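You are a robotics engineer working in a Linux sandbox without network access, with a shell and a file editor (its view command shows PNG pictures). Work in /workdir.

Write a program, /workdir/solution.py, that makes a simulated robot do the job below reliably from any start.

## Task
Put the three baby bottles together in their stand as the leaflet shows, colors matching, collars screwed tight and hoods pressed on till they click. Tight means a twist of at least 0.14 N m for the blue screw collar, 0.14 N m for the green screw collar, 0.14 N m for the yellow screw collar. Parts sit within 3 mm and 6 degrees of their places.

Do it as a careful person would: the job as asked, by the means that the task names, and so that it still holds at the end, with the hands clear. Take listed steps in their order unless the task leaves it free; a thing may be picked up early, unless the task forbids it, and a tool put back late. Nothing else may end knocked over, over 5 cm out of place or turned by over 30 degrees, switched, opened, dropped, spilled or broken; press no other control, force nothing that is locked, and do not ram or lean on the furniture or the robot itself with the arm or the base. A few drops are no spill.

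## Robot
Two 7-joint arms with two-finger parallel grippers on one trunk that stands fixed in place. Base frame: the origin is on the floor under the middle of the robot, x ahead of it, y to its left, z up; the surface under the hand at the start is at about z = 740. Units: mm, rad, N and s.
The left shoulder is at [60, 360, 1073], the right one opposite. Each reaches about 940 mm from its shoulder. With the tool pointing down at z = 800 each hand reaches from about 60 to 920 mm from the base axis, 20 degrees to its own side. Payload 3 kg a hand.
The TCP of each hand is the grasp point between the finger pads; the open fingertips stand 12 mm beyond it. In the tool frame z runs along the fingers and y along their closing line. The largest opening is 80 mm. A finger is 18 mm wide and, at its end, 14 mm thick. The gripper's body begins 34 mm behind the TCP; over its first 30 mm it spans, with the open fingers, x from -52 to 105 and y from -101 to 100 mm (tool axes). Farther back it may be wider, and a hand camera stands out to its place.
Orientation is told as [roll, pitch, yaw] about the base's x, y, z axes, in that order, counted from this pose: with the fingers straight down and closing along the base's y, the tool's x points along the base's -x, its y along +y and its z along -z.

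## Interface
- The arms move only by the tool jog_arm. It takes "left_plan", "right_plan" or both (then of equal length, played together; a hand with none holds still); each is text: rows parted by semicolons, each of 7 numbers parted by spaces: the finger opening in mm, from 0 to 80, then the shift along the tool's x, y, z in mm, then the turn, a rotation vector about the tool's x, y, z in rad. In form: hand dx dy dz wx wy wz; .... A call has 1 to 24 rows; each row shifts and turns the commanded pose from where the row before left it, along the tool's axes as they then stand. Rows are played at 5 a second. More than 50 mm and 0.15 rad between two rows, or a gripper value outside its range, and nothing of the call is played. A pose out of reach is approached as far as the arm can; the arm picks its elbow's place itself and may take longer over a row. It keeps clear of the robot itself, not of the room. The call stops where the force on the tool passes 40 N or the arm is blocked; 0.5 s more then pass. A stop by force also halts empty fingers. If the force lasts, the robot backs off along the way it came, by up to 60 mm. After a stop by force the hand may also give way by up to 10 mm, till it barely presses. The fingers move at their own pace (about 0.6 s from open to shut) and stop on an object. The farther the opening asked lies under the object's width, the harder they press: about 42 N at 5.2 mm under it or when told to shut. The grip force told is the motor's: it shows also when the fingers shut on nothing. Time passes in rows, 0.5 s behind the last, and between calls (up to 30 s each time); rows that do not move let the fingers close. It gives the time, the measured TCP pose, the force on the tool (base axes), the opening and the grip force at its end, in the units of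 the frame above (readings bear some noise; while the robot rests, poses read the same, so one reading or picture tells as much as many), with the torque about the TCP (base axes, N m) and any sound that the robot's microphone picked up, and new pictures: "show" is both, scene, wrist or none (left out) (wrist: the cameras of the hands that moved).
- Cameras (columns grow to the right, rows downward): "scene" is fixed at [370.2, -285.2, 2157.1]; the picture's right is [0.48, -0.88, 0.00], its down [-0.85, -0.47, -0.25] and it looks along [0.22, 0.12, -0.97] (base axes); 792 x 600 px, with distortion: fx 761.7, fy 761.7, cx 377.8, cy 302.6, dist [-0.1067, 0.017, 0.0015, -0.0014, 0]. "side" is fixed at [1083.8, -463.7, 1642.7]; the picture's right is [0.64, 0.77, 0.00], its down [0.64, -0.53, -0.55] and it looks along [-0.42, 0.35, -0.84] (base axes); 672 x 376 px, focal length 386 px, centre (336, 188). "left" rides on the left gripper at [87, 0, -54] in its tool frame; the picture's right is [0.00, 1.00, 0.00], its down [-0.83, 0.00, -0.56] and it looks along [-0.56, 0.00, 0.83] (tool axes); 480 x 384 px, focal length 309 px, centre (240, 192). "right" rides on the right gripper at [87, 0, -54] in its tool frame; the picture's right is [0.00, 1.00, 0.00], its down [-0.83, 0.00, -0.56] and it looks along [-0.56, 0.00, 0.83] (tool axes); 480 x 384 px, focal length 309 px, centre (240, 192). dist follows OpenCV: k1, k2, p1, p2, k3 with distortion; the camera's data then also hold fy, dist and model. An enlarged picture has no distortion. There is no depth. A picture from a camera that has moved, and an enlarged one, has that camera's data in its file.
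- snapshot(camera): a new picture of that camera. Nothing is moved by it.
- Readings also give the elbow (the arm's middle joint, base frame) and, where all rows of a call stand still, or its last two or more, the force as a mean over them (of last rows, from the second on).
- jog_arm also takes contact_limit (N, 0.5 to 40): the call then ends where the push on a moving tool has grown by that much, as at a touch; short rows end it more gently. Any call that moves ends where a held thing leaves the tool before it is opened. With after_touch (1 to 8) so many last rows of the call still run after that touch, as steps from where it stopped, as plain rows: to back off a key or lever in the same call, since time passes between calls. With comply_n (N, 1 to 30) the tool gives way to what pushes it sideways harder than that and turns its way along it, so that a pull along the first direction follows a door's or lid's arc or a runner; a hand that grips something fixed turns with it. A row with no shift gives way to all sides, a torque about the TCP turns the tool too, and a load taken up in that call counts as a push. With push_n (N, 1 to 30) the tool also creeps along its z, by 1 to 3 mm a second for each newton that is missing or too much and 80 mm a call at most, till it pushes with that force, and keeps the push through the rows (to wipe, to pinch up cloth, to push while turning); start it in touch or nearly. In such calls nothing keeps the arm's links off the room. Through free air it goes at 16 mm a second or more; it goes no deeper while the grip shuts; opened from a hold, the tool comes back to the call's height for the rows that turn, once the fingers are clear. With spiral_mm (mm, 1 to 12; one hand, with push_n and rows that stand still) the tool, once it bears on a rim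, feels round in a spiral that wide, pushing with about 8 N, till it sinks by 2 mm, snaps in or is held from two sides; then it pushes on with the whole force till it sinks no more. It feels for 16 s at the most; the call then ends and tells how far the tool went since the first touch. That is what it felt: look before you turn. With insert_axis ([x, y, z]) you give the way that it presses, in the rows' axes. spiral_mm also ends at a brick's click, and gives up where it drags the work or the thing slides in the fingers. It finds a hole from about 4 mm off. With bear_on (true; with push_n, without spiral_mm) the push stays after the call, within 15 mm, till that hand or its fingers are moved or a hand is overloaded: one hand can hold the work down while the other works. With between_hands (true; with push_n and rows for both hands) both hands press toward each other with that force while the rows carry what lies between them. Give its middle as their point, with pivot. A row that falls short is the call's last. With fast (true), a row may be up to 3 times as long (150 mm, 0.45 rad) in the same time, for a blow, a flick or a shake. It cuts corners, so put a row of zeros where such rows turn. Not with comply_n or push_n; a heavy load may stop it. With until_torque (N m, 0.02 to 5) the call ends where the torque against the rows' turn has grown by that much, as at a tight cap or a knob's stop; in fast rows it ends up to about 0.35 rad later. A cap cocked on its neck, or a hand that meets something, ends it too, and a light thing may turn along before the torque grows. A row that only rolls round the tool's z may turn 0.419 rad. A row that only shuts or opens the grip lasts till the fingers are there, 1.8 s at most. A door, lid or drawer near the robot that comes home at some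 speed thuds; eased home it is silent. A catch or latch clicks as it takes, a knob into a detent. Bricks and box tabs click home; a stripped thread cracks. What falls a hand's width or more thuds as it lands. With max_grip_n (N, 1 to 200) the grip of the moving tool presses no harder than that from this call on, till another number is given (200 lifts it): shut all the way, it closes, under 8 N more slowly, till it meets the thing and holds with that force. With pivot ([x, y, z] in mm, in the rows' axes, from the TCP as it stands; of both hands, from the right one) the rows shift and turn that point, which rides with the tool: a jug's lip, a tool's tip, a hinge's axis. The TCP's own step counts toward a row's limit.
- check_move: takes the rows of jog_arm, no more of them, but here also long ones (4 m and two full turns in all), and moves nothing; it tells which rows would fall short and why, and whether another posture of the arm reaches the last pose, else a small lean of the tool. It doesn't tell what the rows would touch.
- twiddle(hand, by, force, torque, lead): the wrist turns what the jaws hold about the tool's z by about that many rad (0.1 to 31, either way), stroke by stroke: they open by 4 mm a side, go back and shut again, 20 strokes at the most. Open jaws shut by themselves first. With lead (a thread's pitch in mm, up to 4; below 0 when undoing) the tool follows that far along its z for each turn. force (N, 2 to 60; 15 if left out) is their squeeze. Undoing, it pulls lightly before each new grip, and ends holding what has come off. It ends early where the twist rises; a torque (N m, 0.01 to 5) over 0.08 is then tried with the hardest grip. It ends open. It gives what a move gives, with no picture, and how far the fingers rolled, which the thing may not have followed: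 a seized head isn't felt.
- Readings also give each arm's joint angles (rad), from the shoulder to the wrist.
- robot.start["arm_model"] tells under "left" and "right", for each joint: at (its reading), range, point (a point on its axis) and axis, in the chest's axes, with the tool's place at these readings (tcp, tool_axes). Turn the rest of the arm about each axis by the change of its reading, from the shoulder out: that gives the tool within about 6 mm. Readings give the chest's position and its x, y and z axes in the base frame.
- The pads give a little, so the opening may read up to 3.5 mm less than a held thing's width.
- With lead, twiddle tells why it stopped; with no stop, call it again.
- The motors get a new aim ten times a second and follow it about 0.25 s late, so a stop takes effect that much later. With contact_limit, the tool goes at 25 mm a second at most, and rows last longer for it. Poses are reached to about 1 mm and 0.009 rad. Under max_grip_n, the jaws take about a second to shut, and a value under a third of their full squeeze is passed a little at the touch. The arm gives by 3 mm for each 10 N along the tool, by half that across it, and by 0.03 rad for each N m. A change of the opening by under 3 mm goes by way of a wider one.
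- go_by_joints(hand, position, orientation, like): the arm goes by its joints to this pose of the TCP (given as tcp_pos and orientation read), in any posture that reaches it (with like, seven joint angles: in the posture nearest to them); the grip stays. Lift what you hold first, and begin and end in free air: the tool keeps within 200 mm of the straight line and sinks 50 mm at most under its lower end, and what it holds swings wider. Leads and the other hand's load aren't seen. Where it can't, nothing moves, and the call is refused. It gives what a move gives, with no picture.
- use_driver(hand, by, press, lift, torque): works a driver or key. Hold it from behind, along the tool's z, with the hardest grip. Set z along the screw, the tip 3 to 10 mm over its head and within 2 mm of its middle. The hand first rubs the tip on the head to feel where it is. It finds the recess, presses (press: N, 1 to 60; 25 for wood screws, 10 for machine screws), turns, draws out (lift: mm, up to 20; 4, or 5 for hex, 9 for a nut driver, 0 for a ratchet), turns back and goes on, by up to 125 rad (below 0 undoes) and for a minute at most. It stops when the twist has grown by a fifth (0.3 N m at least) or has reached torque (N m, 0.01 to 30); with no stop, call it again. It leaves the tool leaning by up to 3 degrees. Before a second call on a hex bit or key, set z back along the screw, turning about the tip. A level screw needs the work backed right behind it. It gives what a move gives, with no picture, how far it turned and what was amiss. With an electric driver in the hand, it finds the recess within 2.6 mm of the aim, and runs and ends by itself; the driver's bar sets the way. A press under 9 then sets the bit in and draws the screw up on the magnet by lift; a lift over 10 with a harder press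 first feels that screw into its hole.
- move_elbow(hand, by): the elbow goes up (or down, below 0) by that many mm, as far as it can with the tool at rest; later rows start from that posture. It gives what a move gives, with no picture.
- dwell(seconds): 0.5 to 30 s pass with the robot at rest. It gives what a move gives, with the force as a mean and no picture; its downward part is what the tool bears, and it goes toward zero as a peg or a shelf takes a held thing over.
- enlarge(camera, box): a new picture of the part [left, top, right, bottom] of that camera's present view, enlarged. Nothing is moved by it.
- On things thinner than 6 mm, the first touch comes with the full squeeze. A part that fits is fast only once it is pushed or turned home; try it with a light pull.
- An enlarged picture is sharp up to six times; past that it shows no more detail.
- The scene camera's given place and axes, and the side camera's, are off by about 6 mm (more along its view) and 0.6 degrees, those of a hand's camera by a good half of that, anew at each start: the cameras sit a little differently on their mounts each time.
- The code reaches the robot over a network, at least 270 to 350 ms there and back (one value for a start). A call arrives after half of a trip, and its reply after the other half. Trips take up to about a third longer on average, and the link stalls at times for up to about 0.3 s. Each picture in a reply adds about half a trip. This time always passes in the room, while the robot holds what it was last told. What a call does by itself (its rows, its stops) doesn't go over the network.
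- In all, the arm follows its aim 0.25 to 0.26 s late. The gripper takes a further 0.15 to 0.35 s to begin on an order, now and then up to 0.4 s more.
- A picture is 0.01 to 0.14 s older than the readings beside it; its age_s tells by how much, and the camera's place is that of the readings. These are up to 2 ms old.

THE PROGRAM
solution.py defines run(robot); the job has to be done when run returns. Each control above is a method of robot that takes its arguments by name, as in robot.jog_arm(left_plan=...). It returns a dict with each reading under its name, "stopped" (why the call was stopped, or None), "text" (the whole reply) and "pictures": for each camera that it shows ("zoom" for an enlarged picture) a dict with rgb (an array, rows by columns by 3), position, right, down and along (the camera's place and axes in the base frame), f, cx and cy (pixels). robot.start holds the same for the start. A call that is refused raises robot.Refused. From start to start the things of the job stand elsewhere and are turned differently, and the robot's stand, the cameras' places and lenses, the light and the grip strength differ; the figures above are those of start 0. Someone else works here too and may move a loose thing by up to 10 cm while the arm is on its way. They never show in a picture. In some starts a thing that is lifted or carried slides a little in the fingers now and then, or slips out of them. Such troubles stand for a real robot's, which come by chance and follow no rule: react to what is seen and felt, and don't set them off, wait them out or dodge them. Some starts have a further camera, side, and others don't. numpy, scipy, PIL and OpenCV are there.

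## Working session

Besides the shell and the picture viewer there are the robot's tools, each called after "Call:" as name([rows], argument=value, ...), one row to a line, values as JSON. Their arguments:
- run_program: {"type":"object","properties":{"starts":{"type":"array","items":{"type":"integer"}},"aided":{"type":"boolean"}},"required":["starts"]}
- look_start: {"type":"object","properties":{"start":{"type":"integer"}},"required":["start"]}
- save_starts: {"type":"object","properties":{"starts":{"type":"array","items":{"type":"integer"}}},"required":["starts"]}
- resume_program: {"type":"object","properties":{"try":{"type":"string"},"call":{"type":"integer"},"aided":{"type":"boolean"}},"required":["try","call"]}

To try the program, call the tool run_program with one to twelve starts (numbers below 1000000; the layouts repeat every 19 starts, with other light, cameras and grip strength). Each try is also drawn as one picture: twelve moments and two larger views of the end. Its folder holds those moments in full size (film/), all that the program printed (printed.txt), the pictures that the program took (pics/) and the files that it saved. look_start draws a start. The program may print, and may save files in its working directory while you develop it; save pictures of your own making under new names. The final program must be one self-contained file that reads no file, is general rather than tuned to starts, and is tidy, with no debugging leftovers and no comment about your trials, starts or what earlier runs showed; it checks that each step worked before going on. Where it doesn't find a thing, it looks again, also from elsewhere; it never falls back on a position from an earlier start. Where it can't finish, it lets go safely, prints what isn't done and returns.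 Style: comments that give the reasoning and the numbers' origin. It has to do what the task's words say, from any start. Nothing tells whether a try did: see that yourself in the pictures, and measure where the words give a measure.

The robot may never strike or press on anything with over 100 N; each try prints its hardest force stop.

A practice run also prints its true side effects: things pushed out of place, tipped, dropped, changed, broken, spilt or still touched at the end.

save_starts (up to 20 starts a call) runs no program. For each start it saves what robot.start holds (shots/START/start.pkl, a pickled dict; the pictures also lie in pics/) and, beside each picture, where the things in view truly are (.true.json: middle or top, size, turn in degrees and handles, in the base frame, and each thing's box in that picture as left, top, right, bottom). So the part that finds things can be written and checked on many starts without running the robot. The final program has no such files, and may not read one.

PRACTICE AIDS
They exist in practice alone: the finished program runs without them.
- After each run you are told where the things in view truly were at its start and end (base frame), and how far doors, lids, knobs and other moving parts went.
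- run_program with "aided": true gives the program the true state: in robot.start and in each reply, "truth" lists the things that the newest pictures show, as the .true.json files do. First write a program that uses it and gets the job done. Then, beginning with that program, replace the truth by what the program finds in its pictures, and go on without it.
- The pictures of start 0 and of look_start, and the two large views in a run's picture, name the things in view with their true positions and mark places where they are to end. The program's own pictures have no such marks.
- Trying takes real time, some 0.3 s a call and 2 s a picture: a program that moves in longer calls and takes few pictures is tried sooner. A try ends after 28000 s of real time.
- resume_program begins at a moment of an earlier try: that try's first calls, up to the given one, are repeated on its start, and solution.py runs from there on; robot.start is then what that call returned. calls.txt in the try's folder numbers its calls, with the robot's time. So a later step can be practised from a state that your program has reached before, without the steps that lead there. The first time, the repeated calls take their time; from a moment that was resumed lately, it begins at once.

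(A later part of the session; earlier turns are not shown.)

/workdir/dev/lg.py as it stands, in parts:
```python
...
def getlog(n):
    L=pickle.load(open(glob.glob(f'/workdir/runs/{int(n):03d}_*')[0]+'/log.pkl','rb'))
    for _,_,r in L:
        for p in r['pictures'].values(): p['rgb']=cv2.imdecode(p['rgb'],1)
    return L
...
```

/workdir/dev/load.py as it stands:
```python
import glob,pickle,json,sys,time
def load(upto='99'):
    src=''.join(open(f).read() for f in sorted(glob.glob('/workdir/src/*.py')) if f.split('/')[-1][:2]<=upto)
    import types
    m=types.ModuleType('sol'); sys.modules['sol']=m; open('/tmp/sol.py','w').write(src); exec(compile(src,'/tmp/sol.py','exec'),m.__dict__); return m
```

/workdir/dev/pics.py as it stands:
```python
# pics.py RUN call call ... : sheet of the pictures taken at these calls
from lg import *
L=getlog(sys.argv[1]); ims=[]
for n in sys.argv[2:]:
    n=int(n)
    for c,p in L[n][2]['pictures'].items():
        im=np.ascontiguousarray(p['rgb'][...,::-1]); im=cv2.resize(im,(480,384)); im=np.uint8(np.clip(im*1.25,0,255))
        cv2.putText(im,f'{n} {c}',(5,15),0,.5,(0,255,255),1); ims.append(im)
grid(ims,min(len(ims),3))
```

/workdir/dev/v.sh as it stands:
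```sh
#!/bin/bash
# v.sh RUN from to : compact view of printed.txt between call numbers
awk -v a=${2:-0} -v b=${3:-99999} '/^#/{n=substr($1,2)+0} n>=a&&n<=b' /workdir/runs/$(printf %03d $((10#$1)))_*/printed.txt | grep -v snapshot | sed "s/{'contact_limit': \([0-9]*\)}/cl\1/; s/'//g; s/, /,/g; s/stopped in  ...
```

```bash
cd /workdir; dev/v.sh 17 200 470 190 | grep -v "feel/descend" | grep -v "move/go\|move/park\|grip \[\|move/let_go\|move/pick" | head -150
```

```text
#205 t=383.4 feel/close_on l n=3 cl4 p=[633.6,-159.7,754.4] o=[-0.001,0.003,-1.22] F=[0.7,0.5,0.3] Tz=0.01 w=61.7
#206 t=386.0 grip/close_on l n=1 {max_grip_n: 25} p=[633.5,-159.7,754.3] o=[-0.003,0.003,-1.22] F=[0.1,0.6,0.4] Tz=-0.01 w=46.6
 held [-2.2 0.1 14.3] [ 0.9 -0.2 0. ] 0.72
 bottle [-0.2 -0.4 0. ] 0.8070175438596491
#214 t=402.3 feel/lower l n=8 cl3 p=[701.4,95.4,864.6] o=[0.002,0.005,-0.731] F=[0.1,0.1,0.1] Tz=0.01 w=46.6 STOP r4 force | nipple [702,94,869] t0 | blue collar [703,94,858] t0
 short 0.3 [0.1 0.1 0.1]
#215 t=403.8 grip/let_go l n=1 {max_grip_n: 200} p=[701.6,95.8,864.5] o=[-0.007,0.005,-0.731] F=[-0.4,0.8,0.3] Tz=0.0 w=61.5
 inspect (array([-0.2,-0. , 0.3]),array([-0.022, 0.015, 1. ]))
 collar (array([-0.1, 0.1, 0.2]),array([-0.022, 0.016, 1. ]))
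#226 t=424.6 grip/close_on l n=1 {max_grip_n: 200} p=[702.8,96.1,867.8] o=[0.002,0.005,1.307] F=[0.5,-0.6,0.3] Tz=0.0 w=46.4
#227 t=426.2 screw/attempt l n=4 {push_n: 10} p=[703.6,95.8,867.5] o=[0.005,0.005,1.307] F=[0.0,1.8,9.3] Tz=-0.02 w=46.4
#228 t=430.2 screw/attempt l n=16 {push_n: 10,until_torque: 0.24} p=[704.4,94.1,866.1] o=[0.003,-0.002,-2.69] F=[-1.1,-1.3,9.1] Tz=-0.01 w=46.4 | blue bottle [705,95,800] t2 | nipple [706,95
#229 t=431.4 let_go/screw l n=2 p=[703.4,95.0,865.9] o=[0.011,0.002,-2.69] F=[0.7,-0.9,3.7] Tz=0.03 w=46.4
#230 t=432.9 grip/let_go l n=1 {max_grip_n: 200} p=[703.3,96.1,863.9] o=[0.004,-0.003,-2.69] F=[0.8,-0.2,0.0] Tz=-0.05 w=61.0 | blue bottle [704,94,800] t0 | blue collar [704,94,856] t0
 collar (array([-0.1, 0. , 0.2]),array([-0.02 , 0.018, 1. ]))
#239 t=453.2 feel/close_on l n=3 cl4 p=[704.2,94.6,865.6] o=[0.005,0.004,1.307] F=[-0.5,-0.2,-1.1] Tz=0.02 w=61.0
#240 t=455.1 grip/close_on l n=1 {max_grip_n: 200} p=[704.2,94.6,865.8] o=[0.005,0.004,1.307] F=[-0.4,0.3,0.4] Tz=-0.01 w=46.7
#241 t=456.8 screw/attempt l n=4 {push_n: 10} p=[704.9,94.1,865.6] o=[0.007,0.004,1.307] F=[-2.1,0.8,10.2] Tz=0.02 w=46.7 | nipple [704,93,869] t0
#242 t=460.8 screw/attempt l n=16 {push_n: 10,until_torque: 0.24} p=[704.9,93.3,863.5] o=[0.002,0.004,-2.688] F=[-2.1,1.9,10.3] Tz=0.0 w=46.7 | blue collar [705,93,854] t0
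#243 t=462.0 let_go/screw l n=2 p=[704.4,93.6,863.6] o=[0.002,0.004,-2.688] F=[0.2,-0.2,2.8] Tz=-0.02 w=46.7
#244 t=463.4 grip/let_go l n=1 {max_grip_n: 200} p=[704.0,93.8,863.2] o=[-0.006,0.0,-2.688] F=[0.3,-1.0,1.1] Tz=0.03 w=61.6
 collar (array([-0.1, 0. , 0.2]),array([-0.021, 0.017, 1. ]))
#254 t=485.4 grip/close_on l n=1 {max_grip_n: 200} p=[705.3,95.0,863.2] o=[0.007,0.002,1.305] F=[0.1,0.6,-0.3] Tz=0.02 w=45.8 | nipple [706,93,869] t0
#255 t=487.0 screw/attempt l n=4 {push_n: 10} p=[705.7,94.9,863.0] o=[0.005,0.003,1.305] F=[-2.2,1.7,8.9] Tz=-0.01 w=45.8
#256 t=491.1 screw/attempt l n=16 {push_n: 10,until_torque: 0.24} p=[704.9,93.8,861.4] o=[-0.002,-0.009,-2.691] F=[-4.1,-2.3,9.0] Tz=0.0 w=45.8
#257 t=492.3 let_go/screw l n=2 p=[705.0,94.0,861.6] o=[0.0,-0.012,-2.691] F=[-2.2,-0.1,3.0] Tz=-0.01 w=45.8 | blue bottle [706,94,800] t1 | blue collar [706,95,853] t1
#258 t=493.7 grip/let_go l n=1 {max_grip_n: 200} p=[705.5,94.8,860.2] o=[-0.004,-0.004,-2.691] F=[-0.1,-1.0,0.1] Tz=-0.01 w=62.0
 collar (array([-0.1, 0.1, 0. ]),array([-0.006, 0.014, 1. ]))
#268 t=514.0 grip/close_on l n=1 {max_grip_n: 200} p=[705.2,96.2,862.7] o=[0.004,0.0,0.107] F=[0.4,-0.7,-0.7] Tz=0.03 w=46.9 | nipple [705,97,869] t1
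#269 t=515.6 screw/attempt l n=4 {push_n: 28} p=[706.8,94.3,861.3] o=[0.0,-0.011,0.107] F=[-3.9,0.1,25.9] Tz=0.02 w=46.9
#270 t=519.4 screw/attempt l n=22 {push_n: 28,until_torque: 0.24} p=[706.7,93.2,861.5] o=[0.0,-0.014,-0.556] F=[-1.3,0.7,4.8] Tz=-0.03 w=46.7 STOP r9 torque grew by the amount asked
#271 t=520.8 let_go/screw l n=2 p=[707.3,94.1,861.6] o=[-0.006,-0.012,-0.559] F=[-1.8,0.1,-0.4] Tz=0.01 w=46.7
#272 t=522.0 grip/let_go l n=1 {max_grip_n: 200} p=[707.5,94.3,863.0] o=[0.004,-0.014,-0.559] F=[-0.2,0.3,0.1] Tz=-0.04 w=61.5 | nipple [706,95,869] t0
Done: the collar of the blue bottle.
#279 t=538.0 grip/close_on l n=1 {max_grip_n: 25} p=[576.9,56.1,754.7] o=[0.0,-0.003,-0.573] F=[1.2,-0.2,0.2] Tz=-0.02 w=46.1
 held [-0.2 0.3 14.7] [1.4 0.6 0. ] 0.86
 bottle [-0.2 -0.2 0. ] 0.8421052631578947
#284 t=545.5 move/lower l n=3 p=[705.4,20.8,939.0] o=[0.0,0.016,-0.827] F=[-0.3,-0.1,0.4] Tz=-0.01 w=45.6
#289 t=555.9 feel/lower l n=8 cl3 p=[704.7,18.3,870.0] o=[0.0,0.016,-0.827] F=[0.0,-1.1,0.4] Tz=0.02 w=45.6 STOP r4 force | green collar [704,19,858] t0
 short -0.7 [ 0. -1.1 0.4]
#290 t=557.3 grip/let_go l n=1 {max_grip_n: 200} p=[704.7,18.3,869.9] o=[0.0,0.016,-0.827] F=[-0.6,-0.1,0.0] Tz=0.03 w=61.5
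 inspect (array([-0.1, 0.1,-0.1]),array([-0.017, 0.02 , 1. ]))
 collar (array([-0.2, 0. ,-0.1]),array([-0.016, 0.021, 1. ]))
#300 t=575.7 grip/close_on l n=1 {max_grip_n: 200} p=[704.4,19.4,868.3] o=[-0.004,0.003,1.215] F=[0.1,-1.0,-0.5] Tz=0.01 w=45.7
#301 t=577.3 screw/attempt l n=4 {push_n: 10} p=[704.6,19.4,868.2] o=[-0.005,0.003,1.215] F=[-1.8,0.6,10.7] Tz=-0.01 w=45.7
#302 t=581.4 screw/attempt l n=16 {push_n: 10,until_torque: 0.24} p=[704.3,18.9,866.2] o=[0.005,0.008,-2.787] F=[-2.2,-0.7,9.5] Tz=0.02 w=45.6 | green collar [705,19,856] t1
#303 t=582.8 let_go/screw l n=2 p=[704.5,19.0,866.4] o=[0.004,0.005,-2.787] F=[0.4,-1.8,3.6] Tz=-0.03 w=45.6 | nipple [706,19,869] t1
#304 t=584.0 grip/let_go l n=1 {max_grip_n: 200} p=[703.9,19.5,864.1] o=[-0.003,0.0,-2.789] F=[-1.2,-0.3,0.2] Tz=0.0 w=61.8
 collar (array([-0.1, 0.1,-0.1]),array([-0.015, 0.024, 1. ]))
#312 t=603.4 feel/close_on l n=3 cl4 p=[704.3,19.7,865.3] o=[0.005,0.002,1.213] F=[0.6,-0.8,0.4] Tz=0.02 w=61.8
#313 t=605.3 grip/close_on l n=1 {max_grip_n: 200} p=[704.3,19.7,865.3] o=[0.005,0.002,1.213] F=[-0.1,0.4,0.2] Tz=0.01 w=46.7
#314 t=606.9 screw/attempt l n=4 {push_n: 10} p=[704.8,19.4,865.1] o=[0.007,0.001,1.213] F=[-2.3,0.7,12.0] Tz=0.02 w=47.0
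#315 t=610.9 screw/attempt l n=16 {push_n: 10,until_torque: 0.24} p=[705.0,18.4,863.3] o=[0.0,-0.003,-2.784] F=[-1.2,-0.7,9.9] Tz=0.02 w=47.0 | green collar [706,19,854] t1
#316 t=612.1 let_go/screw l n=2 p=[705.0,18.8,863.5] o=[0.002,-0.005,-2.785] F=[0.2,-2.6,2.4] Tz=-0.01 w=47.0
#317 t=613.5 grip/let_go l n=1 {max_grip_n: 200} p=[705.1,20.2,863.4] o=[-0.002,-0.011,-2.785] F=[-1.2,-0.3,3.2] Tz=0.02 w=61.9 | green bottle [706,16,801] t3 | nipple [708,13,870] t3 | gree
 collar (array([-0.1,-0. , 0.1]),array([-0.021, 0.03 , 0.999]))
#327 t=635.9 grip/close_on l n=1 {max_grip_n: 200} p=[704.1,19.5,865.3] o=[0.005,-0.005,1.21] F=[0.4,0.4,0.0] Tz=0.02 w=46.1
#328 t=637.5 screw/attempt l n=4 {push_n: 10} p=[704.4,19.3,865.1] o=[0.005,-0.003,1.21] F=[-1.5,0.9,9.7] Tz=-0.01 w=46.1
#329 t=641.6 screw/attempt l n=16 {push_n: 10,until_torque: 0.24} p=[704.6,18.4,862.9] o=[0.004,-0.002,-2.787] F=[-0.7,-1.0,8.4] Tz=-0.01 w=46.1 | green collar [705,19,852] t0
#330 t=642.8 let_go/screw l n=2 p=[704.4,18.4,863.0] o=[0.004,-0.002,-2.787] F=[0.5,-0.7,1.9] Tz=0.03 w=46.1
#331 t=644.2 grip/let_go l n=1 {max_grip_n: 200} p=[704.1,18.9,861.3] o=[-0.005,-0.007,-2.787] F=[0.8,-0.5,0.2] Tz=0.0 w=60.9
 collar (array([-0.1, 0.1, 0.1]),array([-0.02 , 0.026, 0.999]))
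#341 t=664.0 grip/close_on l n=1 {max_grip_n: 200} p=[703.8,18.4,862.5] o=[0.008,0.007,0.014] F=[0.4,0.0,0.8] Tz=0.02 w=46.7
#342 t=665.6 screw/attempt l n=4 {push_n: 28} p=[706.5,16.7,861.9] o=[0.005,-0.007,0.015] F=[-3.0,4.2,26.5] Tz=0.03 w=46.7 | green bottle [706,18,800] t2 | nipple [707,17,869] t2 | green col
#343 t=669.7 screw/attempt l n=22 {push_n: 28,until_torque: 0.24} p=[706.9,16.2,861.8] o=[0.005,-0.003,-0.707] F=[-0.9,0.5,3.9] Tz=0.0 w=46.7 STOP r11 torque grew by the amount asked | bottl
#344 t=671.0 let_go/screw l n=2 p=[706.7,16.3,861.9] o=[0.005,-0.005,-0.707] F=[-0.6,-0.8,-0.3] Tz=0.01 w=46.7
#345 t=672.4 grip/let_go l n=1 {max_grip_n: 200} p=[706.7,16.3,862.9] o=[0.005,-0.005,-0.707] F=[0.4,0.4,0.4] Tz=0.0 w=61.5 | green bottle [705,18,800] t0 | green collar [705,18,852] t0
Done: the collar of the green bottle.
#355 t=694.0 grip/close_on r n=1 {max_grip_n: 25} p=[568.8,-288.9,755.3] o=[-0.005,0.002,0.18] F=[0.3,-0.6,-0.5] Tz=0.03 w=47.3
 held [-1.2 0.5 15.3] [ 0.4 -0.9 0. ] 0.38
 bottle [-0.1 0.3 0. ] 0.5517241379310345
#364 t=711.2 feel/lower r n=8 cl3 p=[703.8,-58.5,868.0] o=[-0.005,0.002,0.778] F=[-0.5,1.2,0.3] Tz=0.01 w=47.3 STOP r3 force | nipple [704,-58,869] t0
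 short 2.7 [-0.5 1.2 0.3]
#365 t=712.7 grip/let_go r n=1 {max_grip_n: 200} p=[703.8,-58.5,867.9] o=[-0.005,0.002,0.778] F=[-0.4,0.1,0.2] Tz=0.02 w=61.3 | yellow collar [703,-58,858] t0
 inspect (array([-0.2,-0.1,-0.3]),array([-0.007,-0.016, 1. ]))
 collar (array([-0.2,-0.1,-0.2]),array([-0.005,-0.018, 1. ]))
#374 t=730.0 grip/close_on r n=1 {max_grip_n: 200} p=[702.7,-56.5,867.9] o=[0.002,0.004,2.743] F=[0.2,-1.0,-0.4] Tz=-0.02 w=46.5 | nipple [704,-56,869] t1
#375 t=731.6 screw/attempt r n=4 {push_n: 10} p=[703.4,-56.4,867.8] o=[0.0,0.005,2.743] F=[-1.6,-1.2,10.6] Tz=0.03 w=46.5 | yellow bottle [704,-57,800] t1 | yellow collar [705,-57,858] t1
#376 t=735.8 screw/attempt r n=16 {push_n: 10,until_torque: 0.24} p=[703.8,-57.7,865.5] o=[-0.004,-0.007,-1.257] F=[-1.5,-2.9,8.8] Tz=0.03 w=46.5 | yellow collar [703,-57,856] t0
#377 t=737.0 let_go/screw r n=2 p=[703.5,-57.6,865.8] o=[0.0,-0.009,-1.257] F=[1.1,-1.2,4.5] Tz=-0.01 w=46.0
#378 t=738.4 grip/let_go r n=1 {max_grip_n: 200} p=[702.2,-56.9,863.1] o=[0.0,-0.009,-1.257] F=[0.3,0.2,0.5] Tz=-0.03 w=61.8
 collar (array([-0.1,-0.2,-0.2]),array([-0.008,-0.025, 1. ]))
#388 t=760.6 grip/close_on r n=1 {max_grip_n: 200} p=[704.7,-55.3,867.1] o=[-0.004,0.003,2.739] F=[0.8,0.9,-0.1] Tz=0.01 w=45.5 | yellow collar [705,-55,857] t1
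#389 t=762.1 screw/attempt r n=4 {push_n: 10} p=[705.3,-55.6,867.1] o=[-0.002,0.003,2.739] F=[-2.4,-2.0,10.1] Tz=0.0 w=45.5 | nipple [706,-55,869] t1
#390 t=766.2 screw/attempt r n=16 {push_n: 10,until_torque: 0.24} p=[704.9,-56.6,864.2] o=[0.0,0.0,-1.255] F=[-2.9,-3.6,10.3] Tz=0.06 w=45.6 | yellow collar [705,-56,854] t1
#391 t=767.5 let_go/screw r n=2 p=[705.3,-56.3,864.4] o=[-0.003,-0.002,-1.255] F=[-2.9,-2.1,5.8] Tz=0.0 w=45.6
#392 t=769.3 grip/let_go r n=1 {max_grip_n: 200} p=[705.2,-56.3,864.3] o=[-0.003,-0.002,-1.255] F=[-0.3,-0.7,0.3] Tz=-0.01 w=61.9
 collar (array([-0.1,-0.2,-0.2]),array([-0.014,-0.008, 1. ]))
#402 t=791.5 grip/close_on r n=1 {max_grip_n: 200} p=[704.0,-57.0,863.5] o=[-0.004,0.005,2.733] F=[0.3,-0.4,-0.2] Tz=0.0 w=46.6
#403 t=793.1 screw/attempt r n=4 {push_n: 10} p=[704.4,-56.7,863.3] o=[-0.002,0.007,2.733] F=[-1.6,-1.2,9.9] Tz=-0.03 w=46.6
#404 t=797.2 screw/attempt r n=16 {push_n: 10,until_torque: 0.24} p=[704.7,-57.5,861.6] o=[0.002,0.002,-1.26] F=[-3.0,-2.5,9.9] Tz=-0.01 w=46.6 | yellow collar [704,-57,852] t0
#405 t=798.4 let_go/screw r n=2 p=[704.0,-57.2,861.8] o=[0.003,0.0,-1.26] F=[0.7,-0.1,0.8] Tz=0.01 w=46.6
#406 t=799.8 grip/let_go r n=1 {max_grip_n: 200} p=[703.8,-56.5,860.8] o=[0.003,0.0,-1.26] F=[0.4,0.0,-0.9] Tz=0.03 w=61.9
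 collar (array([-0.2,-0.2,-0.3]),array([-0.007,-0.017, 1. ]))
#416 t=819.6 feel/close_on r n=3 cl4 p=[706.4,-56.9,863.4] o=[0.0,0.0,1.538] F=[-0.8,0.0,0.0] Tz=-0.02 w=61.9
#417 t=821.5 grip/close_on r n=1 {max_grip_n: 200} p=[706.3,-56.9,863.4] o=[0.0,0.0,1.538] F=[0.0,0.6,-0.3] Tz=0.02 w=45.5 | nipple [707,-57,869] t1 | yellow collar [706,-57,853] t1
#418 t=823.2 screw/attempt r n=4 {push_n: 28} p=[707.1,-55.5,862.6] o=[-0.005,-0.005,1.539] F=[-7.4,-2.2,24.9] Tz=0.04 w=45.5 | nipple [708,-55,869] t2 | yellow bottle [706,-57,800] t2
#419 t=827.2 screw/attempt r n=22 {push_n: 28,until_torque: 0.24} p=[708.5,-55.3,862.2] o=[-0.005,-0.007,0.855] F=[-1.3,-1.1,3.9] Tz=0.02 w=45.5 STOP r10 torque grew by the amount asked | ye
#420 t=828.5 let_go/screw r n=2 p=[709.0,-54.9,862.6] o=[-0.003,-0.004,0.855] F=[-0.7,-0.4,-0.2] Tz=-0.05 w=45.5 | nipple [710,-55,870] t2
#421 t=829.7 grip/let_go r n=1 {max_grip_n: 200} p=[708.8,-54.9,863.3] o=[-0.003,-0.004,0.855] F=[0.5,0.0,-0.9] Tz=-0.02 w=61.5 | yellow bottle [704,-57,800] t0 | yellow collar [704,-58,852]
Done: the collar of the yellow bottle.
#430 t=849.8 grip/close_on l n=1 {max_grip_n: 25} p=[578.5,375.4,766.5] o=[0.0,0.002,0.004] F=[0.3,-0.2,0.2] Tz=0.01 w=47.4
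 held [-1.6 0.4 26.5] [ 0.5 -0.1 0. ] 0.65
 bottle [0.2 0.5 0. ] 0.8
#438 t=865.9 feel/lower l n=8 cl3 p=[705.0,93.8,881.8] o=[0.002,0.004,-0.569] F=[0.0,-0.5,-0.2] Tz=0.0 w=47.4 STOP r4 force | blue hood [705,94,878] t0
 short 0.8 [ 0. -0.5 -0.2]
#439 t=868.0 press/mount l n=6 {push_n: 10} p=[705.5,93.3,881.5] o=[0.005,-0.002,-0.567] F=[0.0,1.4,9.3] Tz=0.0 w=47.1 | blue collar [706,93,852] t0
 press 10 [707.2 92.9 855. ] [-0.2 1.48 8.6 ]
#440 t=870.0 press/mount l n=6 {push_n: 20} p=[706.5,92.6,881.3] o=[0.005,-0.007,-0.567] F=[-2.4,3.5,19.1] Tz=0.01 w=47.1 | blue hood [707,93,877] t1
 press 20 [708.3 92.1 854.8] [-1.97 2.22 18.25]
#441 t=872.1 press/mount l n=6 {push_n: 30} p=[707.8,92.4,881.1] o=[0.005,-0.012,-0.569] F=[-3.3,2.6,29.8] Tz=-0.03 w=47.1 | nipple [709,93,869] t1 | blue collar [708,93,852] t1
 press 30 [709.7 91.8 854.6] [-3.82 3.12 28.86]
#442 t=873.3 let_go/mount l n=2 p=[705.3,93.4,881.5] o=[0.003,0.002,-0.569] F=[0.7,0.9,4.5] Tz=0.0 w=47.1 | blue collar [706,93,852] t1
#443 t=875.2 grip/let_go l n=1 {max_grip_n: 200} p=[705.2,93.5,881.4] o=[0.005,0.002,-0.569] F=[-0.1,0.0,0.5] Tz=-0.03 w=61.5 | blue hood [705,94,877] t0
 inspect (array([-0.1,-0. , 0.8]),array([-0.007, 0.009, 1. ]))
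Done: the hood of the blue bottle.
#452 t=894.9 grip/close_on r n=1 {max_grip_n: 25} p=[684.1,-342.9,766.5] o=[0.0,0.003,0.056] F=[0.2,0.1,-0.5] Tz=-0.02 w=47.4
 held [ 0.8 0.5 26.5] [ 0.8 -0.7 0. ] 0.78
 bottle [0.1 1.3 0. ] 0.7962962962962963
#460 t=911.2 feel/lower r n=8 cl3 p=[706.8,20.2,886.7] o=[0.0,0.005,0.718] F=[-0.7,-0.3,-1.0] Tz=-0.01 w=47.1 STOP r4 force
 short 0.7 [-0.7 -0.3 -1. ]
#461 t=913.3 press/mount r n=6 {push_n: 10} p=[707.1,20.7,886.4] o=[-0.002,-0.002,0.717] F=[-1.0,-1.5,10.8] Tz=0.03 w=47.1 | green collar [706,20,852] t0
 press 10 [706.2 20.2 854.9] [-1.29 -1.55 8.73]
#462 t=915.3 press/mount r n=6 {push_n: 20} p=[707.6,21.0,882.3] o=[-0.004,-0.005,0.717] F=[-1.4,-0.1,17.8] Tz=0.02 w=47.2
 press 20 [706.8 20.5 850.8] [-1.6 -1.43 16.2 ]
#463 t=917.3 press/mount r n=6 {push_n: 30} p=[708.9,21.4,881.0] o=[-0.01,-0.009,0.717] F=[-2.8,-3.5,28.8] Tz=0.03 w=47.2
 press 30 [708.3 20.8 849.5] [-3.02 -2.84 27.04]
#464 t=918.5 let_go/mount r n=2 p=[706.9,20.5,880.9] o=[-0.01,-0.01,0.716] F=[1.1,-0.5,11.3] Tz=-0.03 w=47.2 | blue collar [705,95,852] t0
#465 t=920.8 grip/let_go r n=1 {max_grip_n: 200} p=[706.9,20.4,880.9] o=[-0.01,-0.01,0.716] F=[-0.3,-0.7,0.1] Tz=-0.02 w=62.3 | green bottle [708,17,801] t3 | nipple [710,14,870] t3 | green 
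 inspect (array([ 0. ,-0.1, 0.5]),array([-0.007,-0.012, 1. ]))
Done: the hood of the green bottle.
```

```bash
cd /workdir/dev; python3 pics.py 17 470 467 472
```

```text
(no output)
```

View /workdir/dev/sheet.png

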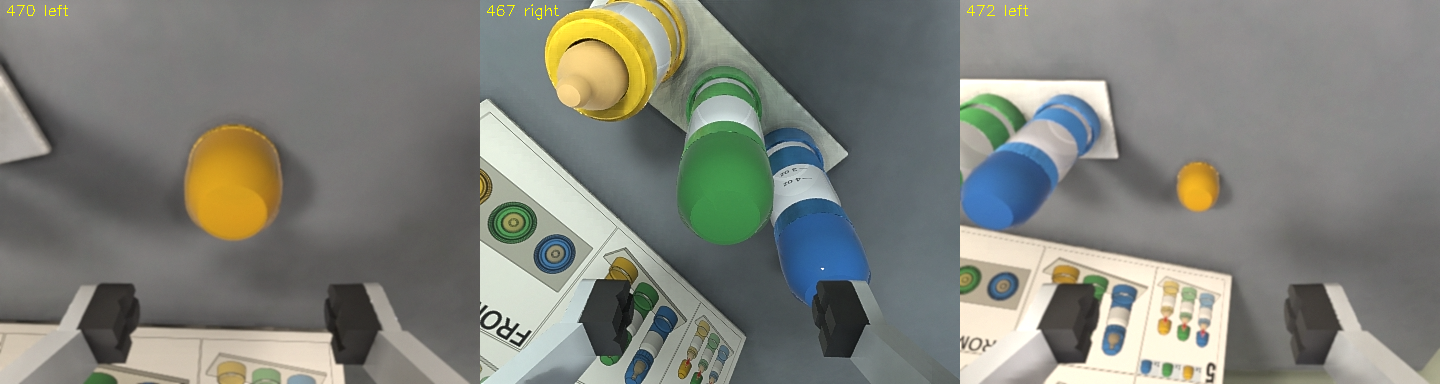

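```bash
cd /workdir; grep -n -i "click\|sound\|thud\|heard" runs/017*/printed.txt runs/017*/calls.txt | head; cd dev; cat > x3.py <<'EOF'
from lg import *
L=getlog(17)
import collections
c=collections.Counter()
for i,(n,k,r) in enumerate(L):
    for l in r.get('text','').split('\n'):
        if not l.startswith(('left_','right_','chest','clock')): c[l[:60]]+=1
for k,v in c.most_common(30): print(v,k)
for i in (437,438,439,440,441,459,460,461,462,463):
    print(i,[ (t['name'],t['centre'],t['tilt']) for t in L[i][2]['truth'] if 'hood' in t['name'] and t['centre'][2]>800])
print(L[440][2]['text']); print(L[440][2].keys()); print(L[440][2]['truth'][0])
EOF
python3 x3.py; ls ../runs/017*/film; tail -5 ../runs/017*/calls.txt; cat ../shots/13/pics/000_scene.true.json | head -60
```

```text
runs/017_start13/printed.txt:654:#438 t=865.9 feel/lower l n=8 {'contact_limit': 3} p=[705.0, 93.8, 881.8] o=[0.002, 0.004, -0.569] F=[0.0, -0.5, -0.2] Tz=0.0 w=47.4 STOP stopped in row 4 (left hand): the force on the tool changed by as much as was asked; the commanded pose now li ['heard: snap']
runs/017_start13/printed.txt:697:#460 t=911.2 feel/lower r n=8 {'contact_limit': 3} p=[706.8, 20.2, 886.7] o=[0.0, 0.005, 0.718] F=[-0.7, -0.3, -1.0] Tz=-0.01 w=47.1 STOP stopped in row 4 (right hand): the force on the tool changed by as much as was asked; the commanded pose now l ['heard: snap']
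82 taken
37 left joints allow a turn about the tool's z of: [3.84, -2.26
33 left joints allow a turn about the tool's z of: [5.76, -0.69
20 left joints allow a turn about the tool's z of: [4.014, -2.4
19 right joints allow a turn about the tool's z of: [4.712, -1.
18 right joints allow a turn about the tool's z of: [2.443, -3.
17 left joints allow a turn about the tool's z of: [3.665, -2.4
16 left joints allow a turn about the tool's z of: [1.745, -4.7
15 left joints allow a turn about the tool's z of: [4.189, -2.7
14 right joints allow a turn about the tool's z of: [2.967, -3.
13 right joints allow a turn about the tool's z of: [2.094, -4.
13 left joints allow a turn about the tool's z of: [5.76, -0.52
12 left joints allow a turn about the tool's z of: [4.363, -2.7
12 right joints allow a turn about the tool's z of: [2.793, -3.
10 left joints allow a turn about the tool's z of: [4.189, -2.6
9 right joints allow a turn about the tool's z of: [2.793, -4.
9 left joints allow a turn about the tool's z of: [4.538, -1.9
9 left joints allow a turn about the tool's z of: [4.014, -2.6
9 right joints allow a turn about the tool's z of: [0.698, -5.
9 right joints allow a turn about the tool's z of: [3.491, -2.
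8 left joints allow a turn about the tool's z of: [3.316, -2.7
8 left joints allow a turn about the tool's z of: [1.745, -4.5
7 left joints allow a turn about the tool's z of: [4.014, -3.3
7 right joints allow a turn about the tool's z of: [3.316, -4.
7 right joints allow a turn about the tool's z of: [2.618, -3.
7 right joints allow a turn about the tool's z of: [2.443, -4.
7 left joints allow a turn about the tool's z of: [4.538, -1.7
6 left joints allow a turn about the tool's z of: [4.014, -3.1
6 left joints allow a turn about the tool's z of: [3.665, -2.7
6 left joints allow a turn about the tool's z of: [3.665, -2.6
437 [('blue bottle hood', [705.0, 94.0, 880.0], 0)]
438 [('blue bottle hood', [705.0, 94.0, 878.0], 0)]
439 [('blue bottle hood', [706.0, 93.0, 877.0], 0)]
440 [('blue bottle hood', [707.0, 93.0, 877.0], 1)]
441 [('blue bottle hood', [708.0, 92.0, 877.0], 1)]
459 [('blue bottle hood', [705.0, 94.0, 877.0], 0), ('green bottle hood', [706.0, 19.0, 878.0], 0)]
460 [('blue bottle hood', [705.0, 94.0, 877.0], 0), ('green bottle hood', [706.0, 19.0, 877.0], 0)]
461 [('blue bottle hood', [705.0, 94.0, 877.0], 0), ('green bottle hood', [706.0, 20.0, 877.0], 0)]
462 [('blue bottle hood', [705.0, 94.0, 877.0], 0), ('green bottle hood', [706.0, 20.0, 877.0], 0)]
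463 [('blue bottle hood', [705.0, 94.0, 877.0], 0), ('green bottle hood', [707.0, 20.0, 877.0], 1)]
clock: 870.0
left_tcp_pos: [706.5, 92.6, 881.3]
left_orientation: [0.005, -0.007, -0.567]
left_contact_force: [-2.4, 3.5, 19.1]
left_mean force: [-1.97, 2.22, 18.25]
left_torque: [0.01, 0.04, 0.01]
left_width: 47.1
left_gripper_force: 20.3
left_joint angles: [0.169, 0.695, 0.271, 1.583, -0.227, 0.888, -0.047]
left_elbow: [317.1, 292.5, 1264.6]
right_tcp_pos: [415.6, -519.8, 1032.3]
right_orientation: [0.0, 0.004, -0.005]
right_contact_force: [-0.4, -0.3, 0.6]
right_mean force: [-0.23, -0.06, -0.16]
right_torque: [-0.07, 0.0, 0.01]
right_width: 61.5
right_gripper_force: 0.0
right_joint angles: [-0.152, -0.449, -0.264, 2.62, -0.141, 0.963, -0.304]
right_elbow: [-4.6, -369.1, 1391.3]
left joints allow a turn about the tool's z of: [4.014, -2.618]
chest position: [-0.7, 0.1, 1073.0]
chest axes: [[1.0, 0.0, 0.0005], [0.0, 1.0, 0.0], [-0.0005, 0.0, 1.0]]
dict_keys(['stopped', 'text', 'clock', 'left_tcp_pos', 'left_orientation', 'left_contact_force', 'left_mean force', 'left_torque', 'left_width', 'left_gripper_force', 'left_joint angles', 'left_elbow', 'right_tcp_pos', 'right_orientation', 'right_contact_force', 'right_mean force', 'right_torque', 'right_width', 'right_gripper_force', 'right_joint angles', 'right_elbow', "left joints allow a turn about the tool's z of", 'chest position', 'chest axes', 'truth', 'pictures'])
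{'name': 'baby bottle stand', 'centre': [705.0, 18.0, 754.0], 'size': [236.0, 84.0, 28.0], 'yaw': -91.0, 'tilt': 0, 'foot_top_z': [740.0, 768.0]}
00_0s.png
01_33s.png
02_82s.png
03_117s.png
04_165s.png
05_240s.png
06_301s.png
07_419s.png
08_584s.png
09_722s.png
10_845s.png
11_954s.png
480 947.8 s snapshot
481 950.3 s jog_arm
482 950.6 s snapshot
483 953.7 s jog_arm
484 954.0 s snapshot
{"time_s": 0.0, "things": [{"name": "baby bottle stand", "centre": [703.0, 18.0, 754.0], "size": [236.0, 84.0, 28.0], "yaw": -90.0, "tilt": 0, "foot_top_z": [740.0, 768.0], "box": [331, 243, 475, 363]}, {"name": "blue baby bottle", "centre": [597.0, 264.0, 794.0], "size": [49.0, 49.0, 108.0], "yaw": -10.0, "tilt": 0, "foot_top_z": [740.0, 848.0], "box": [298, 424, 336, 463]}, {"name": "bottle nipple", "centre": [699.0, 262.0, 761.0], "size": [34.0, 34.0, 42.0], "yaw": -39.0, "tilt": 0, "foot_top_z": [740.0, 782.0], "box": [272, 382, 293, 403]}, {"name": "green baby bottle", "centre": [763.0, -196.0, 794.0], "size": [49.0, 49.0, 108.0], "yaw": 87.0, "tilt": 0, "foot_top_z": [740.0, 848.0], "box": [465, 165, 503, 217]}, {"name": "bottle nipple", "centre": [647.0, -240.0, 761.0], "size": [34.0, 34.0, 42.0], "yaw": -83.0, "tilt": 0, "foot_top_z": [740.0, 782.0], "box": [534, 228, 553, 248]}, {"name": "yellow baby bottle", "centre": [785.0, -303.0, 794.0], "size": [49.0, 49.0, 108.0], "yaw": 6.0, "tilt": 0, "foot_top_z": [740.0, 848.0], "box": [503, 121, 543, 175]}, {"name": "bottle nipple", "centre": [788.0, 83.0, 761.0], "size": [34.0, 34.0, 42.0], "yaw": -93.0, "tilt": 0, "foot_top_z": [740.0, 782.0], "box": [330, 273, 351, 294]}, {"name": "blue screw collar", "centre": [633.0, -162.0, 748.0], "size": [48.0, 48.0, 16.0], "yaw": 129.0, "tilt": 0, "foot_top_z": [740.0, 756.0], "box": [500, 256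, 530, 285]}, {"name": "blue bottle hood", "centre": [579.0, 376.0, 762.0], "size": [49.0, 49.0, 44.0], "yaw": 118.0, "tilt": 0, "foot_top_z": [740.0, 784.0], "box": [248, 484, 283, 518]}, {"name": "green screw collar", "centre": [576.0, 55.0, 748.0], "size": [48.0, 48.0, 16.0], "yaw": 15.0, "tilt": 0, "foot_top_z": [740.0, 756.0], "box": [420, 360, 450, 392]}, {"name": "green bottle hood", "centre": [683.0, -342.0, 762.0], "size": [49.0, 49.0, 44.0], "yaw": -9.0, "tilt": 0, "foot_top_z": [740.0, 784.0], "box": [557, 173, 590, 205]}, {"name": "yellow screw collar", "centre": [569.0, -288.0, 748.0], "size": [48.0, 48.0, 16.0], "yaw": 99.0, "tilt": 0, "foot_top_z": [740.0, 756.0], "box": [579, 244, 609, 271]}, {"name": "yellow bottle hood", "centre": [779.0, 226.0, 762.0], "size": [49.0, 49.0, 44.0], "yaw": -123.0, "tilt": 0, "foot_top_z": [740.0, 784.0], "box": [256, 322, 288, 355]}]}
```

View /workdir/runs/017_start13/film.png

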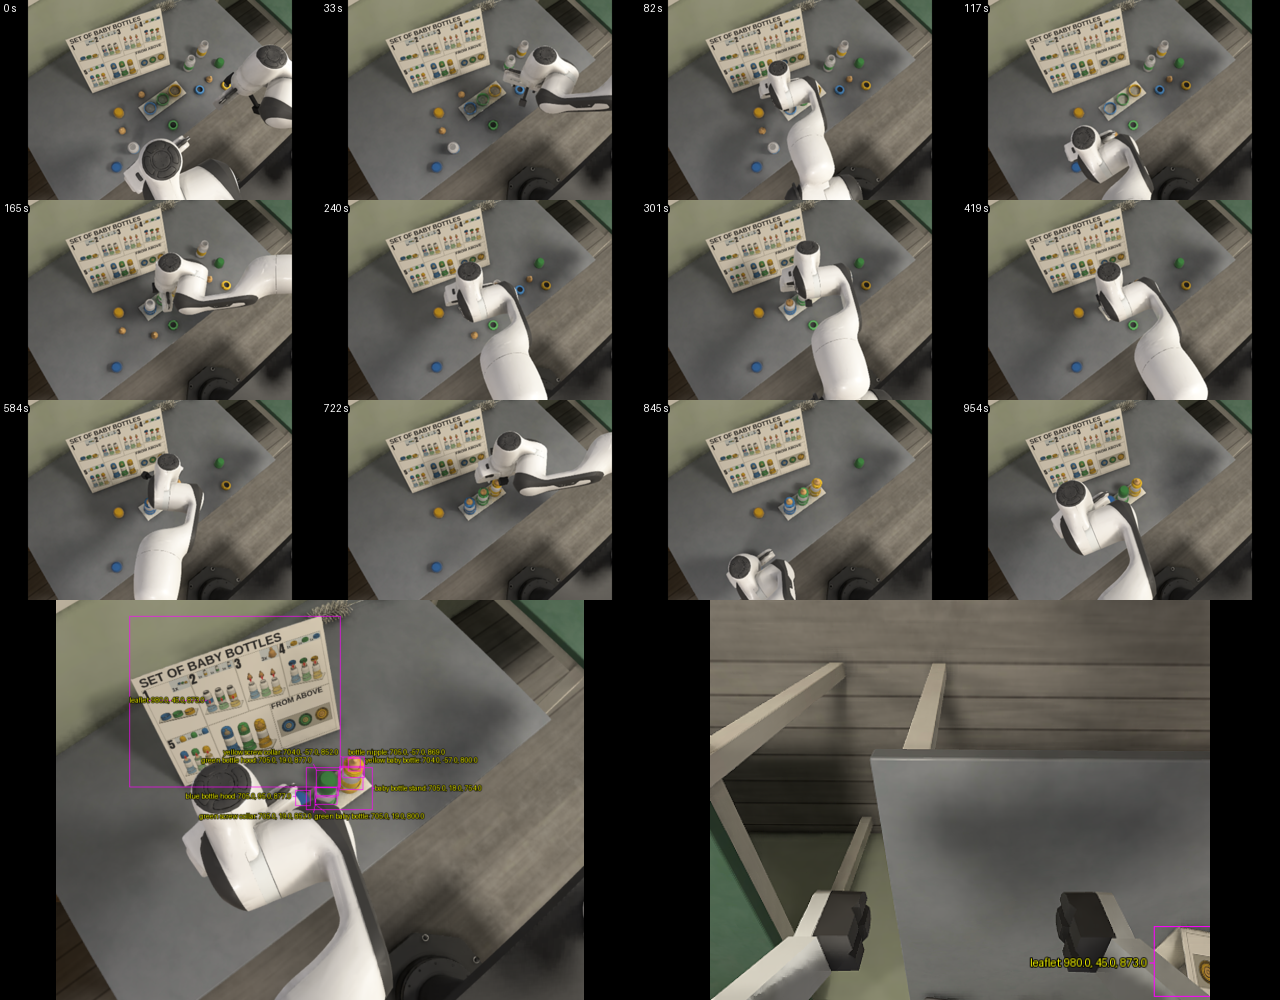

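```bash
cd /workdir; cp solution.py /tmp/keep.py; cat > solution.py <<'EOF'
import time
def run(robot):
    t=time.time()
    for k in range(4):
        robot.jog_arm(left_plan="; ".join(["80 0 0 0 0 0 0.02"]*24))
    print("wall", round(t%10000), round(time.time()%10000))
    t=time.time(); robot.snapshot(camera="left"); print("pic", time.time()-t)
    t=time.time(); robot.jog_arm(left_plan="80 0 0 0 0 0 0.02"); print("call", time.time()-t)
EOF
```

```text
(no output)
```

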